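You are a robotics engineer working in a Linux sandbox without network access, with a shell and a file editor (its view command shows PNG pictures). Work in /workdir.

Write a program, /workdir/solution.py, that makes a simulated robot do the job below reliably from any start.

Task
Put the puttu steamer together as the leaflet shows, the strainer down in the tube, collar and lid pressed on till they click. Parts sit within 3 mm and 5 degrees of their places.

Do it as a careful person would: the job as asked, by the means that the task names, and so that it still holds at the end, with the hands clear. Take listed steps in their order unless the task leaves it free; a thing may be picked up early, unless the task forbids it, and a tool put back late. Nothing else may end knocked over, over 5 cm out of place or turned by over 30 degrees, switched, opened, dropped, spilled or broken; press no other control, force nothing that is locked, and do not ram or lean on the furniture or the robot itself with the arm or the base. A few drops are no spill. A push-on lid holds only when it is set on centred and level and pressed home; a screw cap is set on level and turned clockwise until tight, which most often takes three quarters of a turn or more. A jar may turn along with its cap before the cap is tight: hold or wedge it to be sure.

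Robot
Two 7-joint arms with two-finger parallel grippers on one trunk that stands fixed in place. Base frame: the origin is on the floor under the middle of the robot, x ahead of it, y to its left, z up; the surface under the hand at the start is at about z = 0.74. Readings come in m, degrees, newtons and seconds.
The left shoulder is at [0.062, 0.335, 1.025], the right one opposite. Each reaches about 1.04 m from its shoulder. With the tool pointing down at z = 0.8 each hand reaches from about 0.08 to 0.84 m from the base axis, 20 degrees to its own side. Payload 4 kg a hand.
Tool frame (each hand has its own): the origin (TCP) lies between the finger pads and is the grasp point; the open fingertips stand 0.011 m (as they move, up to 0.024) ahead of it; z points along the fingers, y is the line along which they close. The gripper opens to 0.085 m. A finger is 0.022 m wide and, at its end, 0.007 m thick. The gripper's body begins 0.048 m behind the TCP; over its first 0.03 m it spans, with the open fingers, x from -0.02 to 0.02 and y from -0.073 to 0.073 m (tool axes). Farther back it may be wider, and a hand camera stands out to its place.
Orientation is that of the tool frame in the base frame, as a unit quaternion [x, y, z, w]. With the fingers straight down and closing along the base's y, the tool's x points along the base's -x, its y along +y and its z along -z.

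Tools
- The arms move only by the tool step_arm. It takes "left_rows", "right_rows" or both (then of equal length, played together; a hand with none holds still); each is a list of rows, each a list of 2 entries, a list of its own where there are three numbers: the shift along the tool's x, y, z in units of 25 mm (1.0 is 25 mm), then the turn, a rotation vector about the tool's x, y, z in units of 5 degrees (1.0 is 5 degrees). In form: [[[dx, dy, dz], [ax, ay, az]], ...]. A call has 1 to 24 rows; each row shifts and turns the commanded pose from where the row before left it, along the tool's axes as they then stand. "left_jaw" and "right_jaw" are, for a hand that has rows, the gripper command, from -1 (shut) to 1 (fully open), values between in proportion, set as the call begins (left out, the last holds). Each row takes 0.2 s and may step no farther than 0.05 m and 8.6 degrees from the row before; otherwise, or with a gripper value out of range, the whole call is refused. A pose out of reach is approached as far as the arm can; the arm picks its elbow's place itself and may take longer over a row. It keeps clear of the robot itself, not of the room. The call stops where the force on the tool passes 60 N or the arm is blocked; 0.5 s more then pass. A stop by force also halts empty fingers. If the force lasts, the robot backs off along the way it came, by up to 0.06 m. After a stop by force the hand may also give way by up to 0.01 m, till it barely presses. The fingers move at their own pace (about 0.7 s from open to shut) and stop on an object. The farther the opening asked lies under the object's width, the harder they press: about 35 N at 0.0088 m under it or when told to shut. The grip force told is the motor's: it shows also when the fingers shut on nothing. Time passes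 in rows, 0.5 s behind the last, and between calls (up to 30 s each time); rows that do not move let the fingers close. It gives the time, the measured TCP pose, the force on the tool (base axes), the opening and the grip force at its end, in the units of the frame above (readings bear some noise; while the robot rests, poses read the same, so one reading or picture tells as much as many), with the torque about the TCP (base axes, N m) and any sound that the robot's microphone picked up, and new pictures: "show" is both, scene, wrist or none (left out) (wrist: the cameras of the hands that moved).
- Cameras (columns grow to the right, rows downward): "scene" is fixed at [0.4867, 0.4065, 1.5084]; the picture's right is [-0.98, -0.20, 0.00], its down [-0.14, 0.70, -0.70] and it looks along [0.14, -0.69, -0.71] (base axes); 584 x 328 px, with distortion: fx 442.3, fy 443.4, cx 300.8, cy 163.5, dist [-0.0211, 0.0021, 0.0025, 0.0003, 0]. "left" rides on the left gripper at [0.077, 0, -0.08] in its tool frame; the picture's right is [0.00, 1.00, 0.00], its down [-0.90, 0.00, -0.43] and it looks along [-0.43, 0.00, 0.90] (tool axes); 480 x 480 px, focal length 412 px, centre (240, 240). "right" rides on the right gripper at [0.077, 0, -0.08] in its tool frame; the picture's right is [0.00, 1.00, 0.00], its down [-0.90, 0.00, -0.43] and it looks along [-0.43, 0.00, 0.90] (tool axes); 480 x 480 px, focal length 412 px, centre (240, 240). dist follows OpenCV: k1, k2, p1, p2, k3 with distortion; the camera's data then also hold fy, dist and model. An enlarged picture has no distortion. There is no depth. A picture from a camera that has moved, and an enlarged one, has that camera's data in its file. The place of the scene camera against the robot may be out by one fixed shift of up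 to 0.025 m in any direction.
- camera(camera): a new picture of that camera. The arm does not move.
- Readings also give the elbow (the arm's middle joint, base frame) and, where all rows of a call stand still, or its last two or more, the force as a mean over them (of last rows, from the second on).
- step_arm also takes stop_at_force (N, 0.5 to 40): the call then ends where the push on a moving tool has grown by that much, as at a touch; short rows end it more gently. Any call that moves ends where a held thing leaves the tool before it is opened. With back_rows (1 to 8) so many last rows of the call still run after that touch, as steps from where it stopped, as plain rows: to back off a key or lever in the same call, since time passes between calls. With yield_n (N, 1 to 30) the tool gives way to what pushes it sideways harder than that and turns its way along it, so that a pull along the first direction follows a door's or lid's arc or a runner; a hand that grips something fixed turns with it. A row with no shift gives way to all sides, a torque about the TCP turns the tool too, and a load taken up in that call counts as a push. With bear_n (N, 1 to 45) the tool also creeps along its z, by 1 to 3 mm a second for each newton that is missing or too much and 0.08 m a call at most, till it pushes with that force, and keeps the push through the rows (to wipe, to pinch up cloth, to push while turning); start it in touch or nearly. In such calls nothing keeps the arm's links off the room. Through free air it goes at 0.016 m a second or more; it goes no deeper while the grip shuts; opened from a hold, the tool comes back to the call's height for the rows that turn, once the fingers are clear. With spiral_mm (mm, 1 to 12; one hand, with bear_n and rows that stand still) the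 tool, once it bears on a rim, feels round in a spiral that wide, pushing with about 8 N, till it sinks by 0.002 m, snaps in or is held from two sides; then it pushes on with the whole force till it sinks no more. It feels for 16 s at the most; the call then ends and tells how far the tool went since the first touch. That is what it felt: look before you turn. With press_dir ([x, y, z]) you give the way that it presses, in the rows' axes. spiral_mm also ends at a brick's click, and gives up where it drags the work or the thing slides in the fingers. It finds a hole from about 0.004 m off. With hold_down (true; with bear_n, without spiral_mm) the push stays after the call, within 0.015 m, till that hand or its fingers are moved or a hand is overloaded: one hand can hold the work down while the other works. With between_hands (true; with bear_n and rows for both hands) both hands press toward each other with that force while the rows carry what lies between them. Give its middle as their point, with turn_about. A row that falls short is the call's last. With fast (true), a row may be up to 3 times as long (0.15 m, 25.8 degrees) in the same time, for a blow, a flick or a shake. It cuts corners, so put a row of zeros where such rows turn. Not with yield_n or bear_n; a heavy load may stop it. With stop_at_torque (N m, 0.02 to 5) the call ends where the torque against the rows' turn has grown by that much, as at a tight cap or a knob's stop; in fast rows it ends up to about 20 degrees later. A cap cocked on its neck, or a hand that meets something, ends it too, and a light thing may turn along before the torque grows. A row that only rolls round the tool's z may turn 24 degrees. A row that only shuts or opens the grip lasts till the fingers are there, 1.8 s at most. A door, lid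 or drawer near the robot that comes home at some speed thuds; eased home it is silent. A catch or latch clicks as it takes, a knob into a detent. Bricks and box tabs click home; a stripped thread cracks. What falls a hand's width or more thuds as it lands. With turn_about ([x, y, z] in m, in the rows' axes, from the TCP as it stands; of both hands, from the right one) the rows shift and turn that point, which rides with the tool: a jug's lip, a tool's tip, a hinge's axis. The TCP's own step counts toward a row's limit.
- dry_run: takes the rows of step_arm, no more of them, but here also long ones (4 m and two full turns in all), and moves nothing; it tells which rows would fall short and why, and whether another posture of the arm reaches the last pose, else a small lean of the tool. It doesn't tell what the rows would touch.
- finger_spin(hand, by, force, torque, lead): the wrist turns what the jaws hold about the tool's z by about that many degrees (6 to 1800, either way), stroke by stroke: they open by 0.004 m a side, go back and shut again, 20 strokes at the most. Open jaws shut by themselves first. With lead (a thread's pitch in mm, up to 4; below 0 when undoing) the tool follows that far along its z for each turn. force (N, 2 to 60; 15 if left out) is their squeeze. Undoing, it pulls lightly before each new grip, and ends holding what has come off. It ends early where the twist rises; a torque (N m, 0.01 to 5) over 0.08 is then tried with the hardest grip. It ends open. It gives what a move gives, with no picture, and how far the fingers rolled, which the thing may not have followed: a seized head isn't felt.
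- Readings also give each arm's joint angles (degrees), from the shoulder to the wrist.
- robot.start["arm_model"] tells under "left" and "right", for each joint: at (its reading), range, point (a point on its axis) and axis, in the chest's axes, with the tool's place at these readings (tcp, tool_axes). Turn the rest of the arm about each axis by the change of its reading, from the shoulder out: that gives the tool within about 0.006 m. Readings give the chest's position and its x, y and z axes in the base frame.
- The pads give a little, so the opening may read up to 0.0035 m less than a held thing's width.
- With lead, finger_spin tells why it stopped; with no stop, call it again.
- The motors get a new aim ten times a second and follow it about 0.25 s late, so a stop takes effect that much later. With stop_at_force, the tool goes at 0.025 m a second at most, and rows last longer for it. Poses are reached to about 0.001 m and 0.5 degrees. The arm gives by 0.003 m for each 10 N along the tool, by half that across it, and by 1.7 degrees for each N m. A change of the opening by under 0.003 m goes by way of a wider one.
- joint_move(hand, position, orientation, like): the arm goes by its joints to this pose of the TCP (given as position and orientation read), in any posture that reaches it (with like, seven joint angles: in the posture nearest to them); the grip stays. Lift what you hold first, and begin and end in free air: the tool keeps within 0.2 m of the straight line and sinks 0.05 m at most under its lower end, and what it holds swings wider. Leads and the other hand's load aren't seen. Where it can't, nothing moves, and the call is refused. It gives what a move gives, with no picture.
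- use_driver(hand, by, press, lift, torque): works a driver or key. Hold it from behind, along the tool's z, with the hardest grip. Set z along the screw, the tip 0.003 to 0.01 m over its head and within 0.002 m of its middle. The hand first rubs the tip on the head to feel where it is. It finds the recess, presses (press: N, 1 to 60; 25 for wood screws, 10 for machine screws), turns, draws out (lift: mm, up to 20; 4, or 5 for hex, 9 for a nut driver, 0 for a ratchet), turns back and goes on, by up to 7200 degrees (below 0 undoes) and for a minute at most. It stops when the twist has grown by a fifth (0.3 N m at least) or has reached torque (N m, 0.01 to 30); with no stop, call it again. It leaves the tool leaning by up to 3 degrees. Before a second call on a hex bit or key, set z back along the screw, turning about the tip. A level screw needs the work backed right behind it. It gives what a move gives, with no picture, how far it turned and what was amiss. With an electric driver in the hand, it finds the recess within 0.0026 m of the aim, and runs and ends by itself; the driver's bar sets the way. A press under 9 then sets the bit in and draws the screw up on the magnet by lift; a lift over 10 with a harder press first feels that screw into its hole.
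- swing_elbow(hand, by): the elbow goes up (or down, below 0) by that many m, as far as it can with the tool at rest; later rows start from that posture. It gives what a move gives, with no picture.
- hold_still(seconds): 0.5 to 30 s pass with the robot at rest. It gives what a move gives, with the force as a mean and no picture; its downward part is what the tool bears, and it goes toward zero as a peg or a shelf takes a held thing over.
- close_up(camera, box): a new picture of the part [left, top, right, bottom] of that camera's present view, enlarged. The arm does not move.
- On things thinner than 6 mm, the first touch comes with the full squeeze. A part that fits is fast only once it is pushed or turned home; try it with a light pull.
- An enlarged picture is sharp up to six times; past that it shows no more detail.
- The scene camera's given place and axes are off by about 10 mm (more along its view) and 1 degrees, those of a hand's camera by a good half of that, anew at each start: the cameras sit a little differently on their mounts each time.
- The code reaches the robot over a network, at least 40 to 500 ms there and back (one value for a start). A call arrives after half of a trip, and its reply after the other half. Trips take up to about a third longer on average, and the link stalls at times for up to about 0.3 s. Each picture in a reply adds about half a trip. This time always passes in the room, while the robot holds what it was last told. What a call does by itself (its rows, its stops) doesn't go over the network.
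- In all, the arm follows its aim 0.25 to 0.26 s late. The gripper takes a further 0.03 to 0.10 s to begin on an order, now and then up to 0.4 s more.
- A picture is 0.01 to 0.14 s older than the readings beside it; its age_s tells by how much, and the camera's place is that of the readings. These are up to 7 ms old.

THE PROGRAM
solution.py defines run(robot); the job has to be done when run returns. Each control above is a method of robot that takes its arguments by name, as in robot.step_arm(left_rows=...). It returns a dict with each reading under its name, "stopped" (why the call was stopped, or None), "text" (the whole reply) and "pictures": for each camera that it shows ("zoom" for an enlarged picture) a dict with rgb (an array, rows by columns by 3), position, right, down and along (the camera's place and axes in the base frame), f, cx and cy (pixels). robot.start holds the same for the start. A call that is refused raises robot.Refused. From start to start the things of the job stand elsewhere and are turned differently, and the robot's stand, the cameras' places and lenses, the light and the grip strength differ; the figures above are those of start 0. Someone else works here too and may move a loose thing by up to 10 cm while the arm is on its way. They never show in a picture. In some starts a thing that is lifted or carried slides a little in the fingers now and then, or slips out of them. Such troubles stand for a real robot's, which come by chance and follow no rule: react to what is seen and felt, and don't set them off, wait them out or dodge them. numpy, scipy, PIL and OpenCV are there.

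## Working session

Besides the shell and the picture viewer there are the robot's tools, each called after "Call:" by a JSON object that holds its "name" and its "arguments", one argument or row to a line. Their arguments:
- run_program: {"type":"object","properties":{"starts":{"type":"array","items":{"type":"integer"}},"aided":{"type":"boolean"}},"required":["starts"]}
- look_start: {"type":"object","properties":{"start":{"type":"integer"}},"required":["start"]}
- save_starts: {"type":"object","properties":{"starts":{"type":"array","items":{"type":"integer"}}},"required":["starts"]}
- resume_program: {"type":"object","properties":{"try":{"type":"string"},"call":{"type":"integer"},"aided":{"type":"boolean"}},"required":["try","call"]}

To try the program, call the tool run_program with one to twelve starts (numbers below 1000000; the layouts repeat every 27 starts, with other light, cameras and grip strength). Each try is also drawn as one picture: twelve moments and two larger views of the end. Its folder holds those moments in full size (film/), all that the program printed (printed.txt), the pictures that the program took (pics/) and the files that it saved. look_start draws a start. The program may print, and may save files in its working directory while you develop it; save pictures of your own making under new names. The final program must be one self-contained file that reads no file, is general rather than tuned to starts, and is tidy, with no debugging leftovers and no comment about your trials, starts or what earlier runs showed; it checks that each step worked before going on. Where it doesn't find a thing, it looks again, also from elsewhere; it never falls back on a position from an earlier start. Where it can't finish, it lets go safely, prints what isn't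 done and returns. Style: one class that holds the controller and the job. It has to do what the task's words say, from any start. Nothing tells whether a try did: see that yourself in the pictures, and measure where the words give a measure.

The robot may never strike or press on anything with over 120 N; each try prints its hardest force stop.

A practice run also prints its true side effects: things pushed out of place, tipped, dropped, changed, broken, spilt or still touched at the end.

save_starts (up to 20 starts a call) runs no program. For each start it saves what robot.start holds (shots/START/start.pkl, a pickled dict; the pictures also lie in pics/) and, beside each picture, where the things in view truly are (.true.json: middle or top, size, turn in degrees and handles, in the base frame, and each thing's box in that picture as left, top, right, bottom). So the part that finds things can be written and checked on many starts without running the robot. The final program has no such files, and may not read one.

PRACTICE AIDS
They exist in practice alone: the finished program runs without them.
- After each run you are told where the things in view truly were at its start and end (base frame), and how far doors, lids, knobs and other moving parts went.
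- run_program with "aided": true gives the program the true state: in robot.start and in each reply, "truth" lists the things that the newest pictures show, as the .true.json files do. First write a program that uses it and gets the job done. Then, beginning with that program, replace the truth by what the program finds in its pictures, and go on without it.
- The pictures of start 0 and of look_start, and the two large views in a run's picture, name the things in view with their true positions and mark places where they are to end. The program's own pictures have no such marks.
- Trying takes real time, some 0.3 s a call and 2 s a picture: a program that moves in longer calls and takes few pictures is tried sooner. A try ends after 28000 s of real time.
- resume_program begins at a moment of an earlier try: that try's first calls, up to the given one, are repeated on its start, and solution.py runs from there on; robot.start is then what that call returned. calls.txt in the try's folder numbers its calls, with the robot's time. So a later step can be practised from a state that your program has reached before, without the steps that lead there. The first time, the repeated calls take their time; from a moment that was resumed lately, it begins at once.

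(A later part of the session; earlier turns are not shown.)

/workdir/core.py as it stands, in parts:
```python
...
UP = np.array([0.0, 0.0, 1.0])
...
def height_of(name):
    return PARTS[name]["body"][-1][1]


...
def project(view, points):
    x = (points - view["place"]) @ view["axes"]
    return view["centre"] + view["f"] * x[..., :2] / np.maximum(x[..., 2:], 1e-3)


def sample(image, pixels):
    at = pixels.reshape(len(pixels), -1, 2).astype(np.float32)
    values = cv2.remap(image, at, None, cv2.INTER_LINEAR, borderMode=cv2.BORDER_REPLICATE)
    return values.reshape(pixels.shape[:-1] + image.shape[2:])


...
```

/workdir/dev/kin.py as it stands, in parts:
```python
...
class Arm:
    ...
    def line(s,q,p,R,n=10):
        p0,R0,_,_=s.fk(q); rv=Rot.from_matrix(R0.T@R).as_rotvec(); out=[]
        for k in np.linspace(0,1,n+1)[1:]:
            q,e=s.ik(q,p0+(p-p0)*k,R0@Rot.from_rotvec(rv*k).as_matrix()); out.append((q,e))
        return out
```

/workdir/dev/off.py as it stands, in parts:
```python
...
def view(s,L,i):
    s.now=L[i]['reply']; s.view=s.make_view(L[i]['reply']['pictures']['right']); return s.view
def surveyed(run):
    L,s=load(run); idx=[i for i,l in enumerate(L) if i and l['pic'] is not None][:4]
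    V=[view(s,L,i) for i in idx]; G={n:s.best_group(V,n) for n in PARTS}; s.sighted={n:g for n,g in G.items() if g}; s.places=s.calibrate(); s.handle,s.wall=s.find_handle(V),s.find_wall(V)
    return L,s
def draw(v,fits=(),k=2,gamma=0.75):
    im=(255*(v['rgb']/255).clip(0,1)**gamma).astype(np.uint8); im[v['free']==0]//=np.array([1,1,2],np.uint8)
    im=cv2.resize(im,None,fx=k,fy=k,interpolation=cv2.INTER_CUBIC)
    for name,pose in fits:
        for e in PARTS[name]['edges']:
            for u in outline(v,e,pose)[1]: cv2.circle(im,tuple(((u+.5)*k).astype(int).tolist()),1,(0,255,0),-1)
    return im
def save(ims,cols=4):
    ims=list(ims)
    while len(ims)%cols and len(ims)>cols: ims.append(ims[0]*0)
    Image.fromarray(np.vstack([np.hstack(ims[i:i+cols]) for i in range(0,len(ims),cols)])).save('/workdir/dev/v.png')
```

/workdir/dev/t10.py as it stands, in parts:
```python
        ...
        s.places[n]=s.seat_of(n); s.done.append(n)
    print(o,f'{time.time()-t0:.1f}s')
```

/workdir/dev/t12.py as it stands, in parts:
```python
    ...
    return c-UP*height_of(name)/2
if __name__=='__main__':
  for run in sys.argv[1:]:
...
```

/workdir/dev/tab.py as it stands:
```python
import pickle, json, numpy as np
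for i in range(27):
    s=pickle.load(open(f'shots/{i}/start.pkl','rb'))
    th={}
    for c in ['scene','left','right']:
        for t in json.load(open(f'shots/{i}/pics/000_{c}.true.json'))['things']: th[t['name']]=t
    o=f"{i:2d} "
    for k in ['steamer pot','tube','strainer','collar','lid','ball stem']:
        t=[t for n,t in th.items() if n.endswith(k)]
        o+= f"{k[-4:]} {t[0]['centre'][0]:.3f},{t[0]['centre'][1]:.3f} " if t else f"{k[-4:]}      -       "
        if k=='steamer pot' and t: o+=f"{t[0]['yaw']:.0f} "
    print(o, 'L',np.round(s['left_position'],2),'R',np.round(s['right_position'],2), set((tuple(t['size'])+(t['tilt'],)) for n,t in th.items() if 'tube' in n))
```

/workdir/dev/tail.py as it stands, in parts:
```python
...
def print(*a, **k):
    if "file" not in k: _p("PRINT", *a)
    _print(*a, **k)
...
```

View /workdir/dev/v.png

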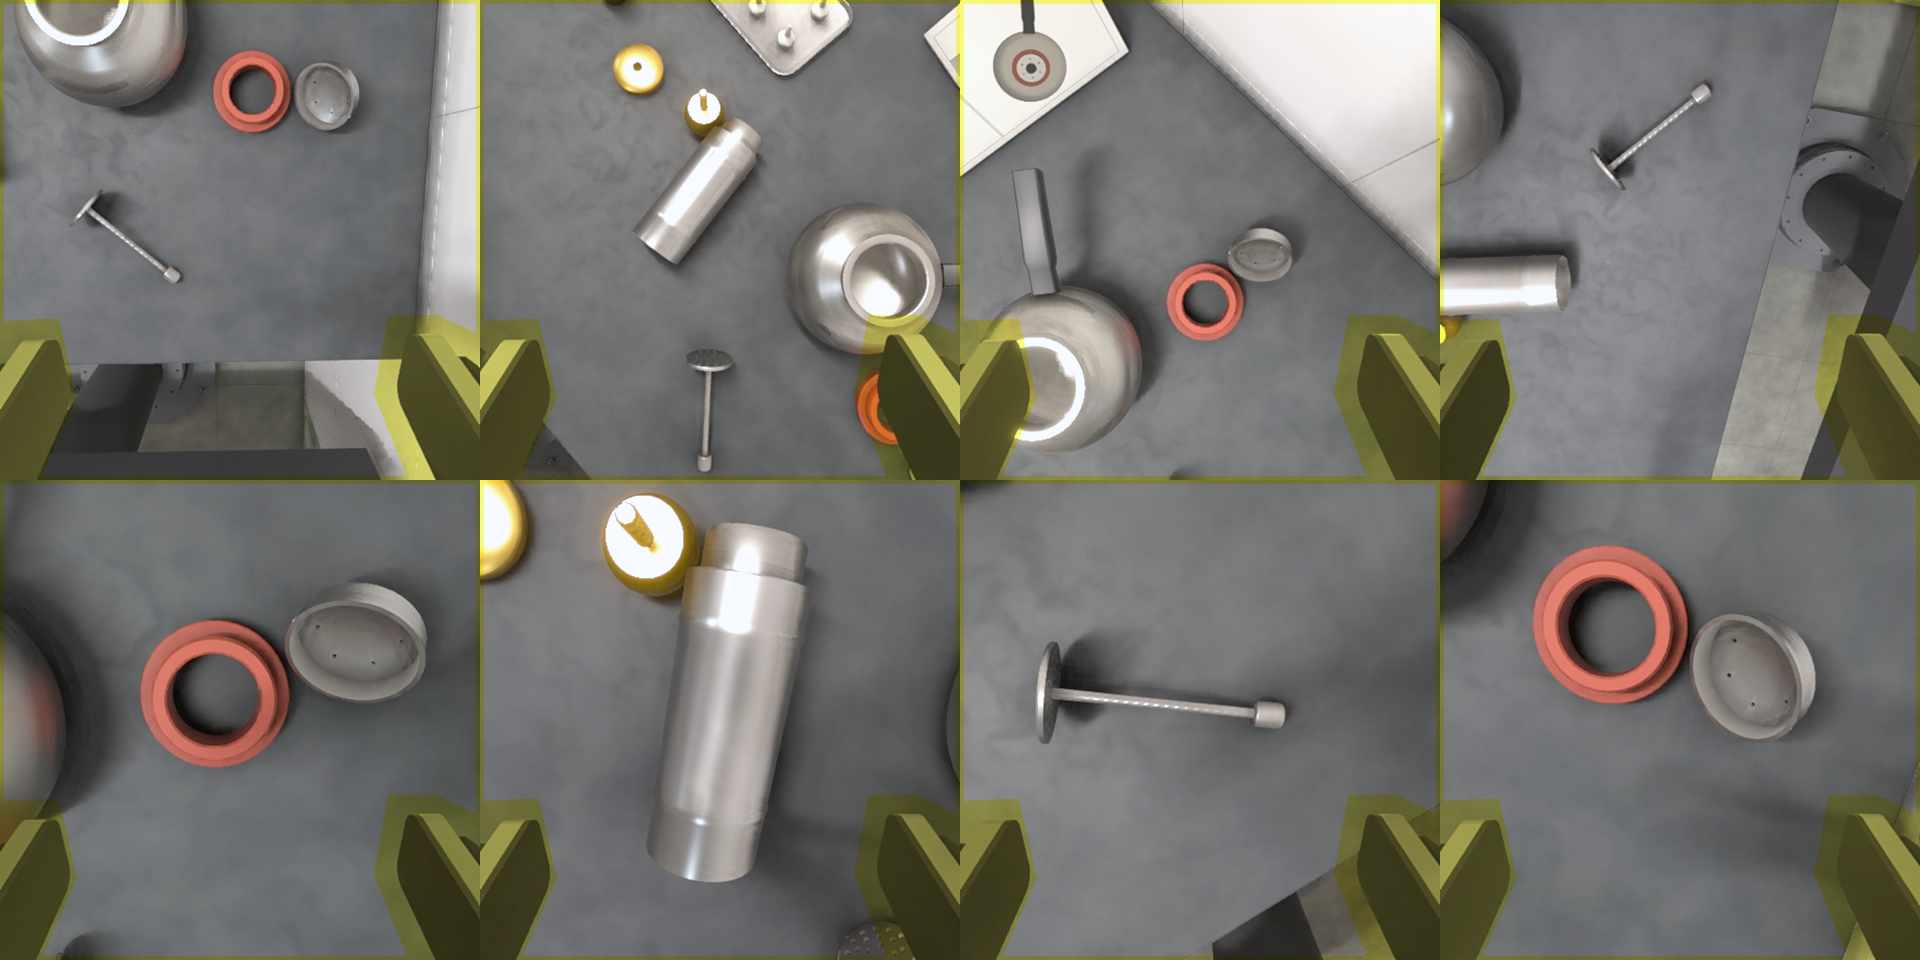

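```bash
cd /workdir/dev; cat > t18.py <<'EOT'
from off import *
def mask(v):
    rgb=cv2.GaussianBlur(v['rgb'],(0,0),0.8); b=rgb.max(2)
    small=cv2.resize(b,None,fx=0.125,fy=0.125,interpolation=cv2.INTER_AREA)
    lvl=np.percentile(small,40)
    return b/lvl,(b-rgb.min(2))/(b+10)
ims=[]
for run,ii in (('017_start41',(44,45,53)),('017_start42',(44,48,52)),('017_start53',(44,46,52)),('017_start29',(41,43,45)),('015_start9',(57,59,61)),('015_start11',(54,58,59))):
    L,s=surveyed(run)
    for i in ii:
        v=view(s,L,i); r,sat=mask(v)
        im=cv2.applyColorMap(((r-0.5)/1.5*255).clip(0,255).astype(np.uint8),cv2.COLORMAP_TURBO)[...,::-1].copy()
        im[sat>0.25]=(255,0,255)
        ims.append(cv2.resize(im,(320,320),interpolation=cv2.INTER_AREA))
    print(run,{n:(t['centre'],t['tilt']) for n,t in L[-1]['truth'].items() if t['tilt']>5})
save(ims,6)
print(s.limits)
EOT
python3 t18.py; python3 tab.py | head -40
```

```text
017_start41 {'tube': ([0.618, 0.009, 0.769], 90), 'strainer': ([0.469, -0.174, 0.756], 99), 'collar': ([0.624, -0.302, 0.752], 180), 'lid': ([0.622, -0.381, 0.76], 133)}
017_start42 {'tube': ([0.642, 0.016, 0.768], 90), 'strainer': ([0.413, 0.042, 0.756], 99), 'collar': ([0.891, -0.461, 0.778], 90)}
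017_start53 {'tube': ([0.546, 0.026, 0.769], 90)}
017_start29 {'lid': ([0.639, -0.501, 0.76], 133)}
015_start9 {'lid': ([0.536, -0.449, 0.76], 133)}
015_start11 {'strainer': ([0.644, 0.057, 0.756], 99)}
[[-175.  175.]
 [-126.  126.]
 [-175.  175.]
 [   2.  145.]
 [-175.  175.]
 [-117.  117.]
 [-175.  175.]]Traceback (most recent call last):
  File "/workdir/dev/tab.py", line 3, in <module>
    s=pickle.load(open(f'shots/{i}/start.pkl','rb'))
                  ~~~~^^^^^^^^^^^^^^^^^^^^^^^^^^^^^
FileNotFoundError: [Errno 2] No such file or directory: 'shots/0/start.pkl'
```

View /workdir/dev/v.png

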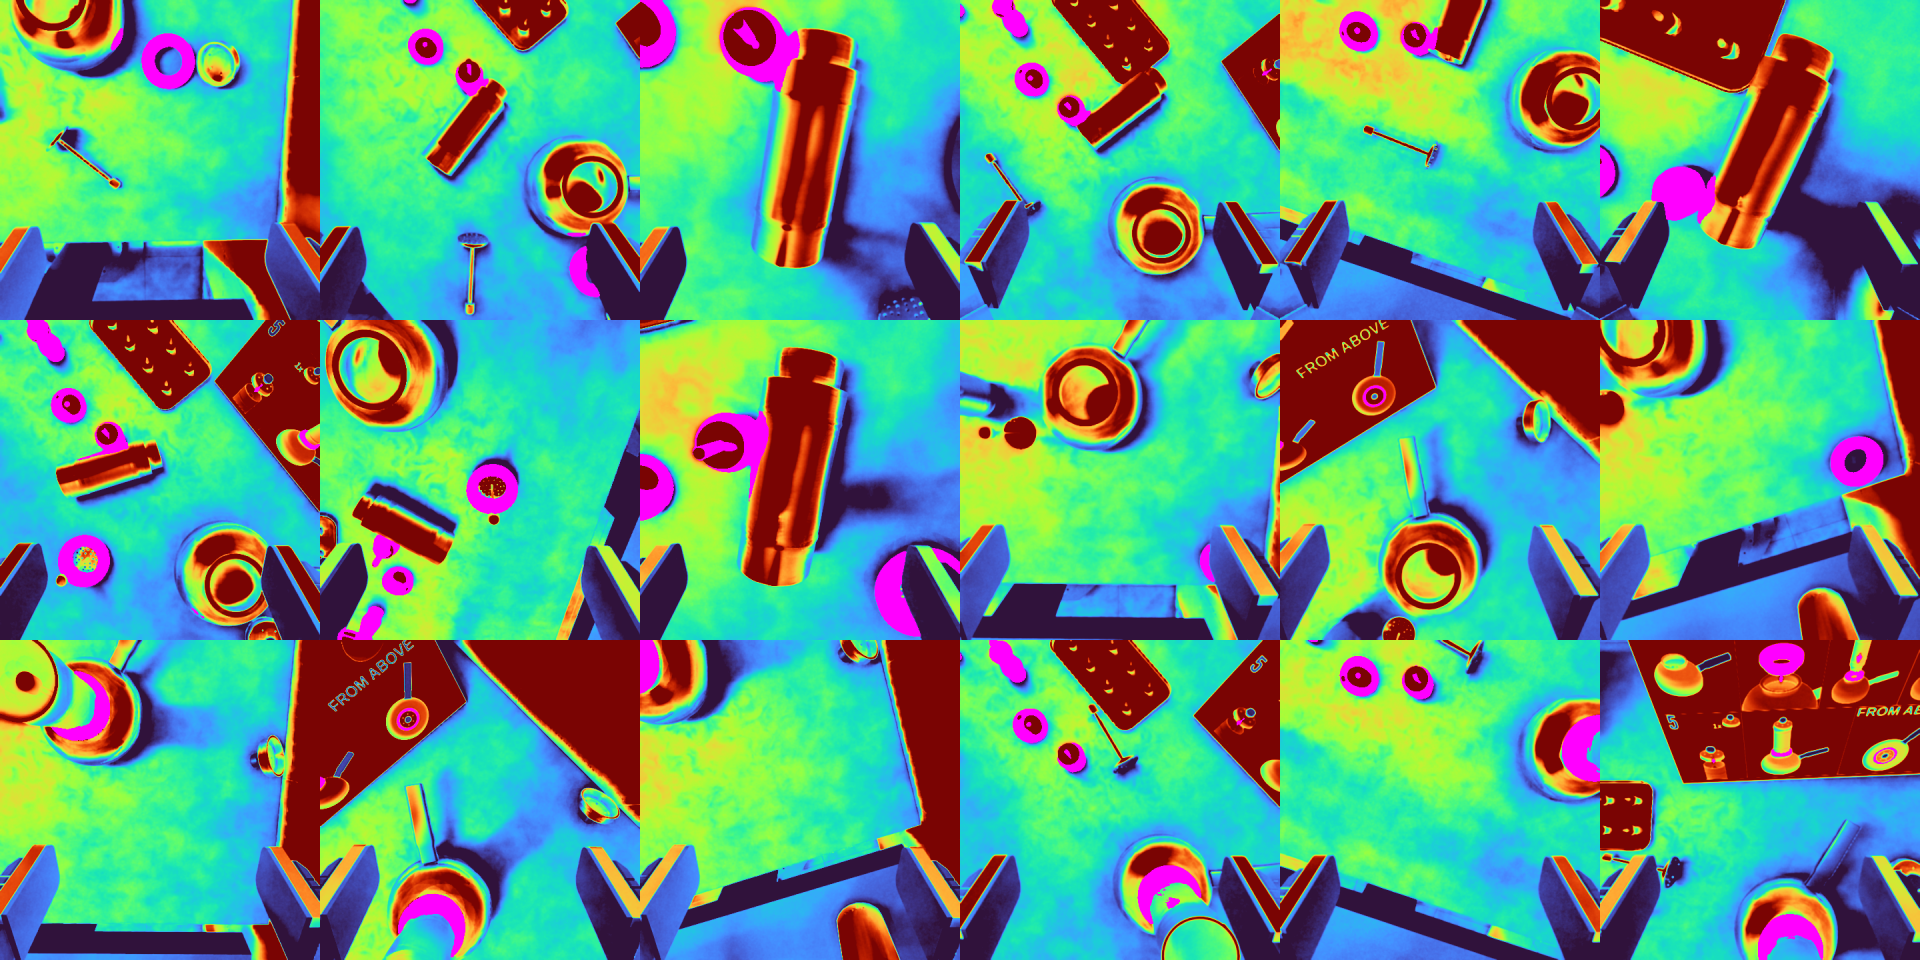

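```bash
cd /workdir/dev; cat > t19.py <<'EOT'
from off import *
def rect(v,c,yaw,w=0.2,h=0.09,k=0.00025):
    u=np.array([np.cos(yaw),np.sin(yaw),0]); n=np.cross(UP,u)
    a,b=np.meshgrid(np.arange(-w/2,w/2,k),np.arange(h/2,-h/2,-k))
    P=c+a[...,None]*u+b[...,None]*n
    im=(255*(sample(v['rgb'],project(v,P))/255).clip(0,1)**0.75).astype(np.uint8)
    for x in np.arange(0,w,0.01): cv2.line(im,(int(x/k),0),(int(x/k),12 if round(x*100)%5 else 30),(0,255,0))
    for y in np.arange(0.005,h,0.01): cv2.line(im,(0,int(y/k)),(12,int(y/k)),(0,255,0))
    print('cam',(v['place']-c)@u,(v['place']-c)@n,(v['place']-c)[2])
    return im
ims=[]
for run,i,n,yaw in (('017_start41',53,'tube',None),('017_start53',52,'tube',None),('017_start41',54,'strainer',None),('017_start42',53,'strainer',None)):
    L,s=surveyed(run); v=view(s,L,i); t=L[i]['truth'][n]; c=np.array(t['centre']); print(t)
    ims.append(rect(v,c,np.radians(t['yaw'])))
save(ims,2)
EOT
python3 t19.py; cd ..; python3 dev/tab.py | head -32
```

```text
{'name': 'steamer tube', 'centre': [0.618, 0.009, 0.769], 'size': [0.058, 0.058, 0.155], 'yaw': 101.0, 'tilt': 90, 'foot_top_z': [0.734, 0.803], 't': 169.8}
cam 0.010596271134686152 -0.037849116674004174 0.19749920813058586
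{'name': 'steamer tube', 'centre': [0.546, 0.026, 0.769], 'size': [0.058, 0.058, 0.155], 'yaw': 67.0, 'tilt': 90, 'foot_top_z': [0.736, 0.802], 't': 201.4}
cam 0.00022226786341372266 -0.03940249074191182 0.19751832330657193
{'name': 'long-stemmed strainer', 'centre': [0.469, -0.174, 0.756], 'size': [0.05, 0.05, 0.122], 'yaw': -43.0, 'tilt': 99, 'foot_top_z': [0.722, 0.79], 't': 173.3}
cam 0.04259202477716664 -0.007693566822275364 0.20972559939020685
{'name': 'long-stemmed strainer', 'centre': [0.413, 0.042, 0.756], 'size': [0.05, 0.05, 0.122], 'yaw': 176.0, 'tilt': 99, 'foot_top_z': [0.714, 0.798], 't': 170.6}
cam -0.03322245285961723 0.014774564373705562 0.23292664859803047
 0  pot 0.662,-0.197 -96 tube 0.701,-0.034 iner 0.553,-0.022 llar 0.609,-0.411 lid 0.777,-0.360 stem 0.624,0.068  L [0.45 0.09 1.09] R [ 0.5  -0.35  1.04] {(0.058, 0.058, 0.155, 0)}
 1  pot 0.622,-0.192 -91 tube 0.441,-0.133 iner 0.551,-0.018 llar 0.732,-0.413 lid 0.561,-0.349 stem 0.574,0.068  L [0.54 0.01 1.08] R [ 0.31 -0.34  1.04] {(0.058, 0.058, 0.155, 0)}
 2  pot 0.635,-0.259 -89 tube 0.623,-0.058 iner 0.528,-0.081 llar 0.484,-0.434 lid 0.704,-0.414 stem 0.624,0.018  L [0.54 0.06 1.11] R [ 0.32 -0.33  1.04] {(0.058, 0.058, 0.155, 0)}
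 3  pot 0.683,-0.287 -87 tube 0.763,-0.127 iner 0.500,-0.179 llar 0.458,-0.392 lid 0.612,-0.443 stem 0.624,-0.032  L [ 0.38 -0.01  1.05] R [ 0.46 -0.42  1.11] {(0.058, 0.058, 0.155, 0)}
 4  pot 0.681,-0.191 -94 tube 0.758,-0.038 iner 0.671,-0.020 llar 0.477,-0.289 lid 0.723,-0.370 stem 0.674,0.068  L [0.45 0.08 1.1 ] R [ 0.44 -0.32  1.08] {(0.058, 0.058, 0.155, 0)}
 5  pot 0.639,-0.168 -92 tube 0.748,-0.022 iner 0.421,-0.067 llar 0.395,-0.331 lid 0.661,-0.373 stem 0.574,0.068  L [0.38 0.01 1.03] R [ 0.44 -0.41  1.07] {(0.058, 0.058, 0.155, 0)}
 6  pot 0.635,-0.254 -90 tube 0.407,-0.350 iner 0.711,-0.115 llar 0.533,-0.443 lid 0.688,-0.440 stem 0.574,0.018  L [ 0.37 -0.04  1.05] R [ 0.27 -0.37  1.06] {(0.058, 0.058, 0.155, 0)}
 7  pot 0.680,-0.244 -100 tube 0.717,-0.072 iner 0.474,-0.123 llar 0.444,-0.319 lid 0.663,-0.461 stem 0.624,0.018  L [0.38 0.01 1.13] R [ 0.46 -0.42  1.02] {(0.058, 0.058, 0.155, 0)}
 8  pot 0.656,-0.316 -88 tube 0.681,-0.135 iner 0.588,-0.118 llar 0.491,-0.110 lid 0.806,-0.479 stem 0.624,-0.032  L [0.37 0.03 1.03] R [ 0.42 -0.46  1.07] {(0.058, 0.058, 0.155, 0)}
 9  pot 0.639,-0.202 -89 tube 0.611,-0.043 iner 0.466,-0.096 llar 0.343,-0.263 lid 0.573,-0.375 stem 0.574,0.068  L [0.54 0.04 1.09] R [ 0.43 -0.33  1.11] {(0.058, 0.058, 0.155, 0)}
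10  pot 0.625,-0.197 -92 tube 0.660,-0.037 iner 0.335,-0.125 llar 0.516,-0.393 lid 0.432,-0.259 stem 0.574,0.068  L [0.54 0.02 1.07] R [ 0.48 -0.41  1.05] {(0.058, 0.058, 0.155, 0)}
11  pot 0.598,-0.194 -86 tube 0.407,-0.004 iner 0.584,-0.025 llar 0.400,-0.370 lid 0.623,-0.377 stem 0.574,0.068  L [0.38 0.02 1.13] R [ 0.49 -0.4   1.05] {(0.058, 0.058, 0.155, 0)}
12  pot 0.624,-0.200 -86 tube 0.691,-0.055 iner 0.561,-0.026 llar 0.369,-0.268 lid 0.400,-0.125 stem 0.574,0.068  L [0.45 0.08 1.11] R [ 0.5  -0.34  1.08] {(0.058, 0.058, 0.155, 0)}
13  pot 0.592,-0.164 -180 tube 0.407,-0.080 iner 0.529,0.004 llar 0.406,-0.307 lid 0.621,-0.348 stem 0.574,0.068  L [0.38 0.01 1.12] R [ 0.45 -0.42  1.12] {(0.058, 0.058, 0.155, 0)}
14  pot 0.719,-0.187 -94 tube 0.729,-0.016 iner 0.585,-0.007 llar 0.462,-0.187 lid 0.607,-0.416 stem 0.674,0.068  L [0.54 0.05 1.07] R [ 0.47 -0.42  1.11] {(0.058, 0.058, 0.155, 0)}
15  pot 0.602,-0.181 -90 tube 0.631,-0.024 iner 0.398,-0.036 llar 0.669,-0.358 lid 0.440,-0.396 stem 0.574,0.068  L [0.45 0.07 1.1 ] R [ 0.49 -0.39  1.09] {(0.058, 0.058, 0.155, 0)}
16  pot 0.608,-0.241 -90 tube 0.569,-0.092 iner 0.483,0.000 llar 0.391,-0.245 lid 0.489,-0.446 stem 0.574,0.018  L [0.54 0.05 1.07] R [ 0.48 -0.4   1.1 ] {(0.058, 0.058, 0.155, 0)}
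17  pot 0.608,-0.191 -90 tube 0.618,-0.035 iner 0.395,-0.098 llar 0.491,-0.347 lid 0.613,-0.359 stem 0.574,0.068  L [0.38 0.01 1.12] R [ 0.32 -0.33  1.04] {(0.058, 0.058, 0.155, 0)}
18  pot 0.469,-0.129 83 tube 0.706,-0.162 iner 0.497,-0.412 llar 0.482,-0.299 lid 0.687,-0.267 stem 0.574,0.068  L [ 0.54 -0.01  1.08] R [ 0.41 -0.41  1.12] {(0.058, 0.058, 0.155, 0)}
19  pot 0.636,-0.265 -95 tube 0.655,-0.095 iner 0.508,-0.116 llar 0.426,-0.427 lid 0.558,-0.433 stem 0.574,0.018  L [0.54 0.03 1.07] R [ 0.43 -0.45  1.12] {(0.058, 0.058, 0.155, 0)}
20  pot 0.713,-0.190 -88 tube 0.671,-0.007 iner 0.513,-0.196 llar 0.586,-0.375 lid 0.703,-0.407 stem 0.674,0.068  L [0.54 0.05 1.08] R [ 0.5  -0.37  1.1 ] {(0.058, 0.058, 0.155, 0)}
21  pot 0.634,-0.219 -90 tube 0.427,-0.111 iner 0.478,-0.022 llar 0.449,-0.349 lid 0.637,-0.035 stem      -        L [0.48 0.55 1.03] R [ 0.44 -0.4   1.06] {(0.058, 0.058, 0.155, 0)}
22  pot 0.733,-0.225 -93 tube 0.582,-0.025 iner 0.516,-0.187 llar 0.507,-0.335 lid 0.814,-0.039 stem 0.674,0.068  L [0.45 0.08 1.04] R [ 0.4  -0.36  1.11] {(0.058, 0.058, 0.155, 0)}
23  pot 0.596,-0.182 -91 tube 0.714,-0.018 iner 0.579,-0.030 llar 0.513,-0.390 lid 0.626,-0.419 stem 0.574,0.068  L [0.46 0.07 1.09] R [ 0.33 -0.32  1.09] {(0.058, 0.058, 0.155, 0)}
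24  pot 0.628,-0.161 -90 tube 0.667,-0.015 iner 0.377,-0.077 llar 0.425,-0.345 lid 0.584,-0.391 stem 0.574,0.068  L [ 0.38 -0.    1.03] R [ 0.46 -0.42  1.08] {(0.058, 0.058, 0.155, 0)}
25  pot 0.641,-0.180 -90 tube 0.607,-0.025 iner 0.400,0.010 llar 0.526,-0.353 lid 0.687,-0.378 stem 0.574,0.068  L [0.38 0.01 1.03] R [ 0.51 -0.37  1.06] {(0.058, 0.058, 0.155, 0)}
26  pot 0.617,-0.226 -94 tube 0.610,-0.064 iner 0.425,-0.060 llar 0.412,-0.274 lid 0.640,-0.402 stem 0.574,0.068  L [ 0.54 -0.02  1.06] R [ 0.46 -0.42  1.07] {(0.058, 0.058, 0.155, 0)}
```

View /workdir/dev/v.png

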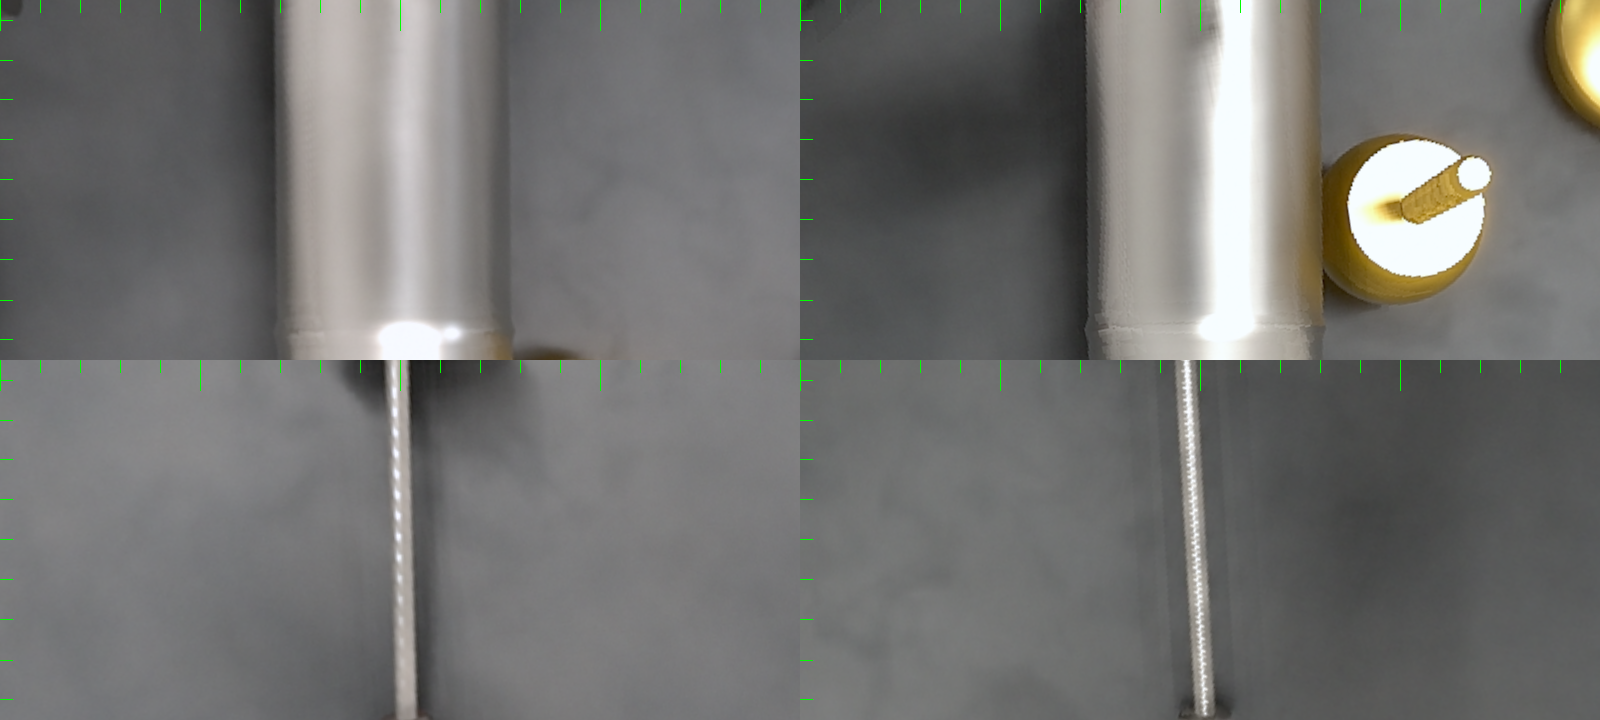

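```bash
cd /workdir/dev; sed -i "s/np.radians(t\['yaw'\])/np.radians(t['yaw']+90)/" t19.py; python3 t19.py | grep cam
```

```text
cam -0.037849116674004174 -0.010596271134686155 0.19749920813058586
cam -0.03940249074191182 -0.0002222678634137244 0.19751832330657193
cam -0.007693566822275364 -0.04259202477716664 0.20972559939020685
cam 0.01477456437370556 0.03322245285961723 0.23292664859803047
```

View /workdir/dev/v.png

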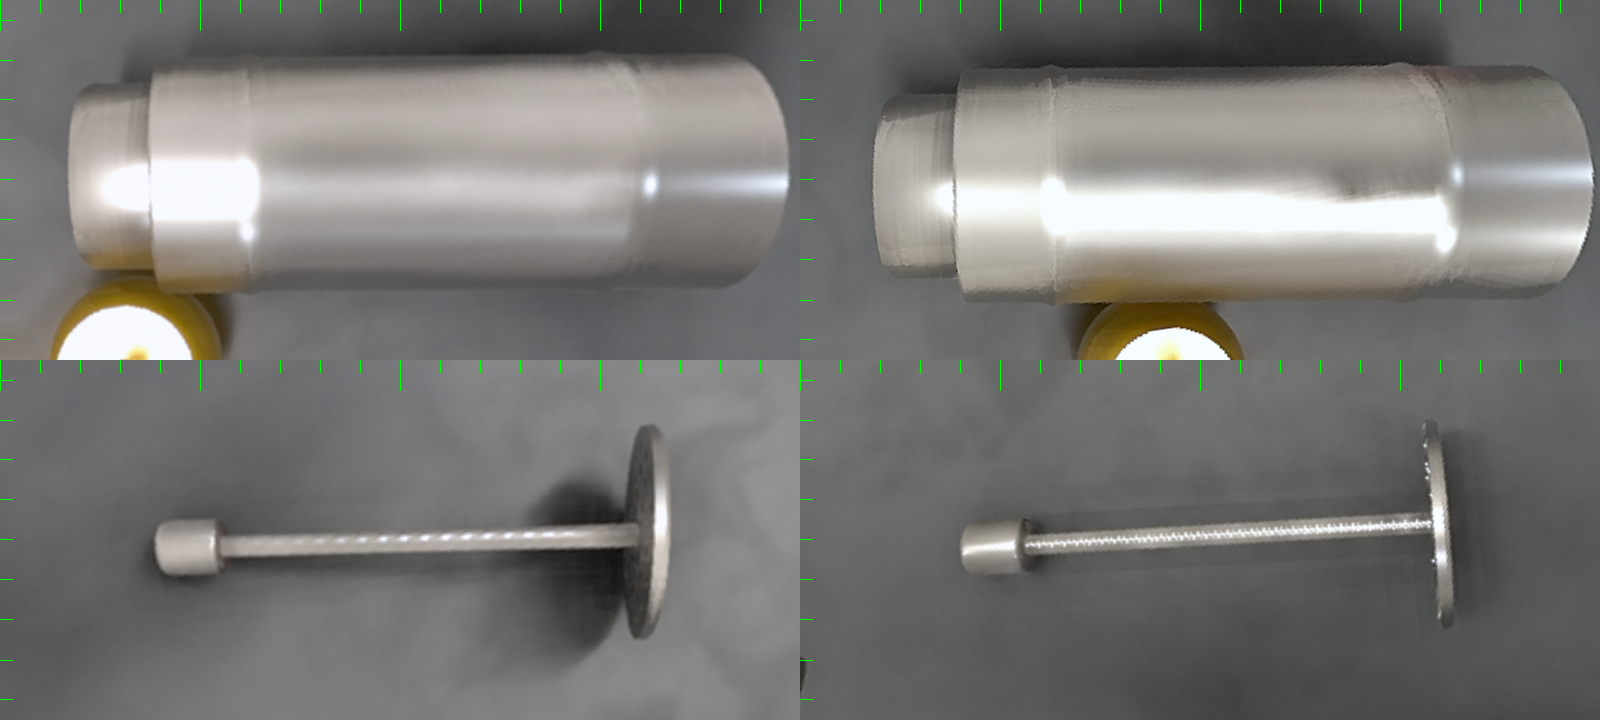

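```bash
cd /workdir/dev; cat > lying.py <<'EOT'
from off import *
import time
SH={'tube':dict(drums=[(0.023,0,0.018),(0.029,0.018,0.155)],rests=[(90,0.029)]),
 'strainer':dict(drums=[(0.025,0,0.003),(0.0027,0.003,0.106),(0.007,0.106,0.122)],rests=[(99,0.016)]),
 'lid':dict(drums=[(0.0318,0,0.015)],rests=[(133,0.020)]),
 'collar':dict(drums=[(0.032,0,0.012),(0.039,0.012,0.024)],rests=[(180,0.012),(90,0.039)])}
def edge_field(view,channel,blur,soft=9):
    gx,gy=cv2.Sobel(view[channel],-1,1,0)/8,cv2.Sobel(view[channel],-1,0,1)/8
    field=np.dstack([gx**2-gy**2,2*gx*gy])/(gx**2+gy**2+soft)[...,None]*view['free'][...,None]
    return np.dstack([cv2.GaussianBlur(field,(0,0),blur),view['free']]).astype(np.float32)
def wire(name,gap):
    rows=[]
    for r,z0,z1 in SH[name]['drums']:
        rows+=[(s*r,0,z,0,0,1,0) for s in (-1,1) for z in np.arange(z0+gap/2,z1,gap)]
        for a in np.arange(gap/2/r,2*np.pi,gap/r):
            c,s=np.cos(a),np.sin(a)
            rows+=[(r*c,r*s,z,-s,c,0,end*(s<0)) for z,end in ((z0,-1),(z1,1))]
    w=np.array(rows,np.float32); w[:,2]-=height_of(name)/2
    return w
def axis_of(p): return np.stack([np.sin(p[...,4])*np.cos(p[...,3]),np.sin(p[...,4])*np.sin(p[...,3]),np.cos(p[...,4])],-1)
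def wire_px(view,w,poses):
    c=((poses[:,:3]-view['place'])@view['axes']).astype(np.float32); ax=(axis_of(poses)@view['axes']).astype(np.float32)
    side=np.cross(ax,c); side/=np.linalg.norm(side,axis=1,keepdims=True).clip(1e-6)
    frame=np.stack([side,np.cross(ax,side),ax],2)
    x=frame@w[:,:3].T+c[...,None]; t=frame@w[:,3:6].T
    u=x[:,:2]/x[:,2:].clip(1e-3); d=t[:,:2]-u*t[:,2:]
    vis=w[:,6]*(ax*c).sum(1)[:,None]<=0
    return (view['centre'].astype(np.float32)+np.float32(view['f'])*u.transpose(0,2,1)),d[:,0],d[:,1],vis
def wire_score(view,field,w,poses):
    px,dx,dy,vis=wire_px(view,w,poses)
    f=sample(field,px)
    m=-(f[...,0]*(dx*dx-dy*dy)+f[...,1]*2*dx*dy)/(dx*dx+dy*dy+1e-9)
    seen=vis*f[...,2]
    return (m*seen).sum(1)/vis.sum(1),seen.sum(1)/vis.sum(1)
def pooled(views,fields,w,poses):
    out=[]
    for k in range(0,len(poses),4000):
        r=np.array([wire_score(v,f,w,poses[k:k+4000]) for v,f in zip(views,fields)])
        out.append(r[:,0].sum(0)/np.maximum(r[:,1].sum(0),min(2,0.7*len(views))))
    return np.concatenate(out)
def find(views,name,counter,lo,hi,soft=9):
    ch='red' if name=='collar' else 'grey'
    poses=np.array([(x,y,counter+z,yaw,np.radians(t)) for t,z in SH[name]['rests'] for x in np.arange(lo[0],hi[0],0.01) for y in np.arange(lo[1],hi[1],0.01) for yaw in np.radians(np.arange(0,360 if t<180 else 1,12))])
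    for step,keep in ((1,400),(0.5,200),(0.25,40),(0.12,20),(0.06,20)):
        if step<1:
            poses=(poses[:,None]+step*np.array(list(product((-0.01,0,0.01),(-0.01,0,0.01),[0],(-0.21,0,0.21),[0]))))
        fields=[edge_field(v,ch,max(4*step,0.7),soft) for v in views]
        sc=pooled(views,fields,wire(name,0.012 if step>0.4 else 0.005),poses.reshape(-1,5))
        if step<1:
            sc=sc.reshape(len(poses),-1); poses=poses[np.arange(len(poses)),sc.argmax(1)]; sc=sc.max(1)
        o=np.argsort(-sc)[:keep]; poses,sc=poses[o],sc[o]
        yield poses,sc
CASES=[('017_start41',range(44,52),{'collar':52,'tube':53,'strainer':54,'lid':55}),('017_start42',range(43,51),{'tube':52,'strainer':53,'collar':None}),('017_start53',range(43,51),{'tube':52}),('017_start29',range(41,49),{'lid':None}),('015_start9',range(57,65),{'lid':None}),('015_start11',range(53,61),{'strainer':None})]
if __name__=='__main__':
  ims=[]
  for run,idx,names in CASES:
    L,s=surveyed(run); V=[view(s,L,i) for i in idx if L[i]['pic'] is not None]
    for n in names:
        t=L[-1]['truth'][n]; c=np.array(t['centre']); t0=time.time(); tr=[]
        for poses,sc in find(V,n,s.counter,(0.3,s.wall),(0.9,0.2)):
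            ok=np.linalg.norm(poses[:,:2]-c[:2],axis=1)<0.012
            tr.append(f"{np.argmax(ok) if ok.any() else -1}:{sc[ok].max() if ok.any() else 0:.2f}/{sc[~ok].max() if (~ok).any() else 0:.2f}")
        p=poses[0]
        print(run,n,*tr,(p[:3]-c)*1000,round((np.degrees(p[3])-t['yaw'])%360),f'{time.time()-t0:.1f}s')
        w=wire(n,0.005); b=max(V,key=lambda v:-np.linalg.norm(project(v,p[:3])-(240,200)))
        im=draw(b,k=2); px,_,_,vis=wire_px(b,w,p[None])
        for u in px[0][vis[0]]: cv2.circle(im,tuple(((u+.5)*2).astype(int).tolist()),1,(0,255,0),-1)
        u=project(b,p[:3])*2; ims.append(cv2.getRectSubPix(im,(380,380),tuple(u.tolist())))
  save(ims,4)
EOT
python3 lying.py
```

```text
017_start41 collar 0:0.49/0.30 0:0.63/0.35 0:0.75/0.17 0:0.76/0.18 0:0.77/0.18 [1.   0.9  0.28] 162 10.4s
017_start41 tube 0:0.24/0.23 0:0.30/0.29 0:0.45/0.34 0:0.49/0.40 0:0.50/0.41 [-0.5  -0.1   0.28] 90 12.6s
017_start41 strainer 1:0.25/0.25 0:0.39/0.29 0:0.49/0.32 0:0.56/0.32 0:0.59/0.32 [0.4  0.4  0.28] 270 14.3s
017_start41 lid 121:0.33/0.47 140:0.47/0.54 26:0.56/0.59 0:0.63/0.60 0:0.63/0.61 [1.8  2.4  0.28] 80 9.5s
017_start42 tube 0:0.23/0.22 0:0.32/0.25 0:0.43/0.33 0:0.52/0.44 0:0.55/0.44 [-0.1  -0.1   0.88] 90 19.4s
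017_start42 strainer 7:0.19/0.21 0:0.32/0.25 0:0.44/0.28 0:0.52/0.29 0:0.53/0.30 [ 0.8   0.1  -0.12] 274 10.4s
017_start42 collar -1:0.00/0.16 -1:0.00/0.20 -1:0.00/0.23 -1:0.00/0.23 -1:0.00/0.23 [-324.1   622.5   -26.12] 167 15.9s
017_start53 tube 28:0.16/0.20 0:0.28/0.26 0:0.35/0.29 0:0.42/0.34 0:0.43/0.37 [-0.4  -0.4   0.08] 90 15.8s
017_start29 lid 33:0.29/0.36 0:0.51/0.48 0:0.63/0.55 0:0.71/0.57 0:0.71/0.58 [-2.1  -0.3   0.19] 60 7.7s
015_start9 lid 97:0.24/0.37 16:0.42/0.47 0:0.57/0.52 0:0.62/0.54 0:0.64/0.54 [-0.4  -0.1   0.01] 304 8.6s
015_start11 strainer 0:0.22/0.21 0:0.35/0.27 0:0.45/0.30 0:0.49/0.32 0:0.50/0.32 [-0.9   0.6   0.16] 95 13.7s
```

View /workdir/dev/v.png

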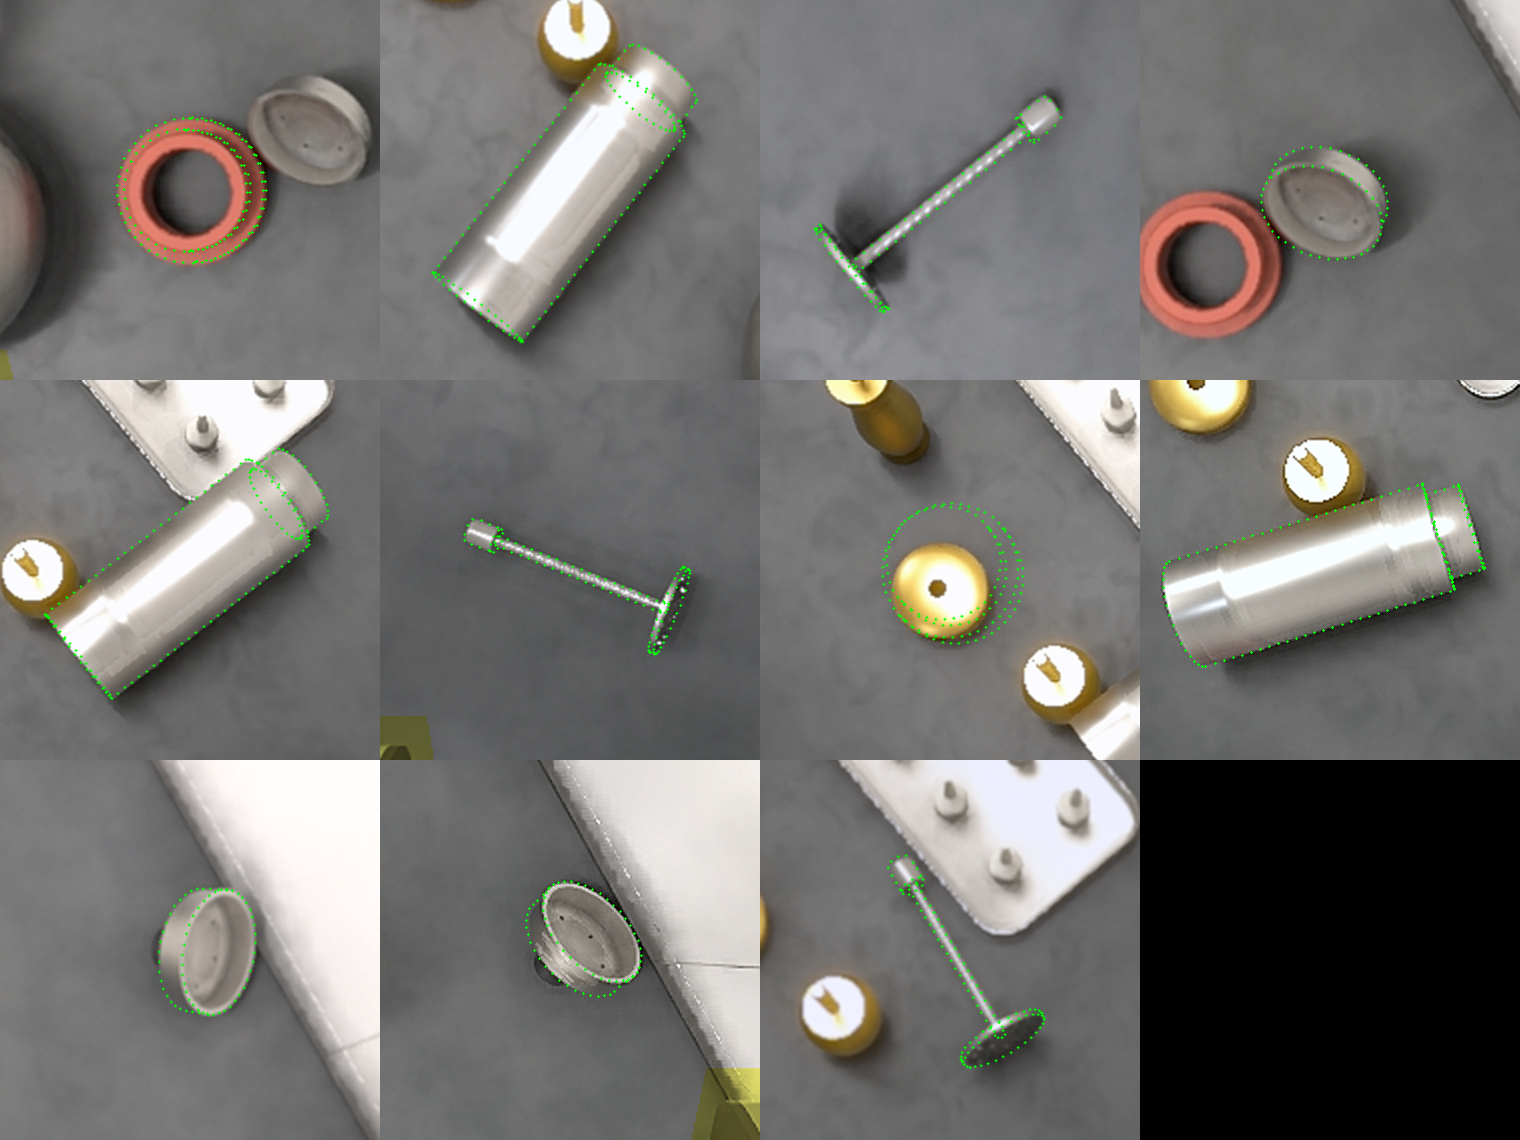

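```bash
cd /workdir/dev; cat > t20.py <<'EOT'
from lying import *
from scipy.optimize import minimize
ims=[]
for run,idx,names in CASES:
    if 'lid' not in names: continue
    L,s=surveyed(run); idx=list(idx)+([52,55] if run=='017_start41' else []); V=[view(s,L,i) for i in idx if L[i]['pic'] is not None]
    c=np.array(L[-1]['truth']['lid']['centre'])
    *_,(poses,sc)=find(V,'lid',s.counter,c[:2]-0.02,c[:2]+0.02); p0=poses[0]
    F=[edge_field(v,'grey',1.0) for v in V]
    def model(x):
        SH['lid']['drums']=[(0.0318+x[5]*1e-3,0,0.015+x[6]*1e-3)]
        return wire('lid',0.003),(p0+x[:5]*(1e-3,1e-3,1e-3,0.03,0.03))[None]
    r=minimize(lambda x:-pooled(V,F,*model(x))[0],np.zeros(7),method='Powell')
    w,p=model(r.x); print(run,r.fun,(p[0,:3]-c)*1000,np.degrees(p[0,3:]),SH['lid']['drums'])
    for b in sorted(V,key=lambda v:np.linalg.norm(project(v,p[0,:3])-(240,200)))[:4]:
        k=5 if np.linalg.norm(b['place']-c)>0.3 else 2
        im=draw(b,k=k); px,_,_,vis=wire_px(b,w,p)
        for u in px[0][vis[0]]: cv2.circle(im,tuple(((u+.5)*k).astype(int).tolist()),1,(0,255,0),-1)
        u=project(b,p[0,:3])*k; ims.append(cv2.getRectSubPix(im,(420,420),tuple(u.tolist())))
    SH['lid']['drums']=[(0.0318,0,0.015)]
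save(ims,4)
EOT
python3 t20.py
```

```text
017_start41 -0.6282286590000369 [1.57 0.41 1.4 ] [306.73 131.64] [(np.float64(0.03060574281435449), 0, np.float64(0.015066779766524978))]
017_start29 -0.6828506809391388 [-2.14 -0.23 -0.36] [ 38.99 132.01] [(np.float64(0.031751530920356326), 0, np.float64(0.01498437564199564))]
015_start9 -0.6446494626748416 [-0.62  0.28 -0.4 ] [109.31 132.46] [(np.float64(0.030813402706184802), 0, np.float64(0.014687715821652533))]
```

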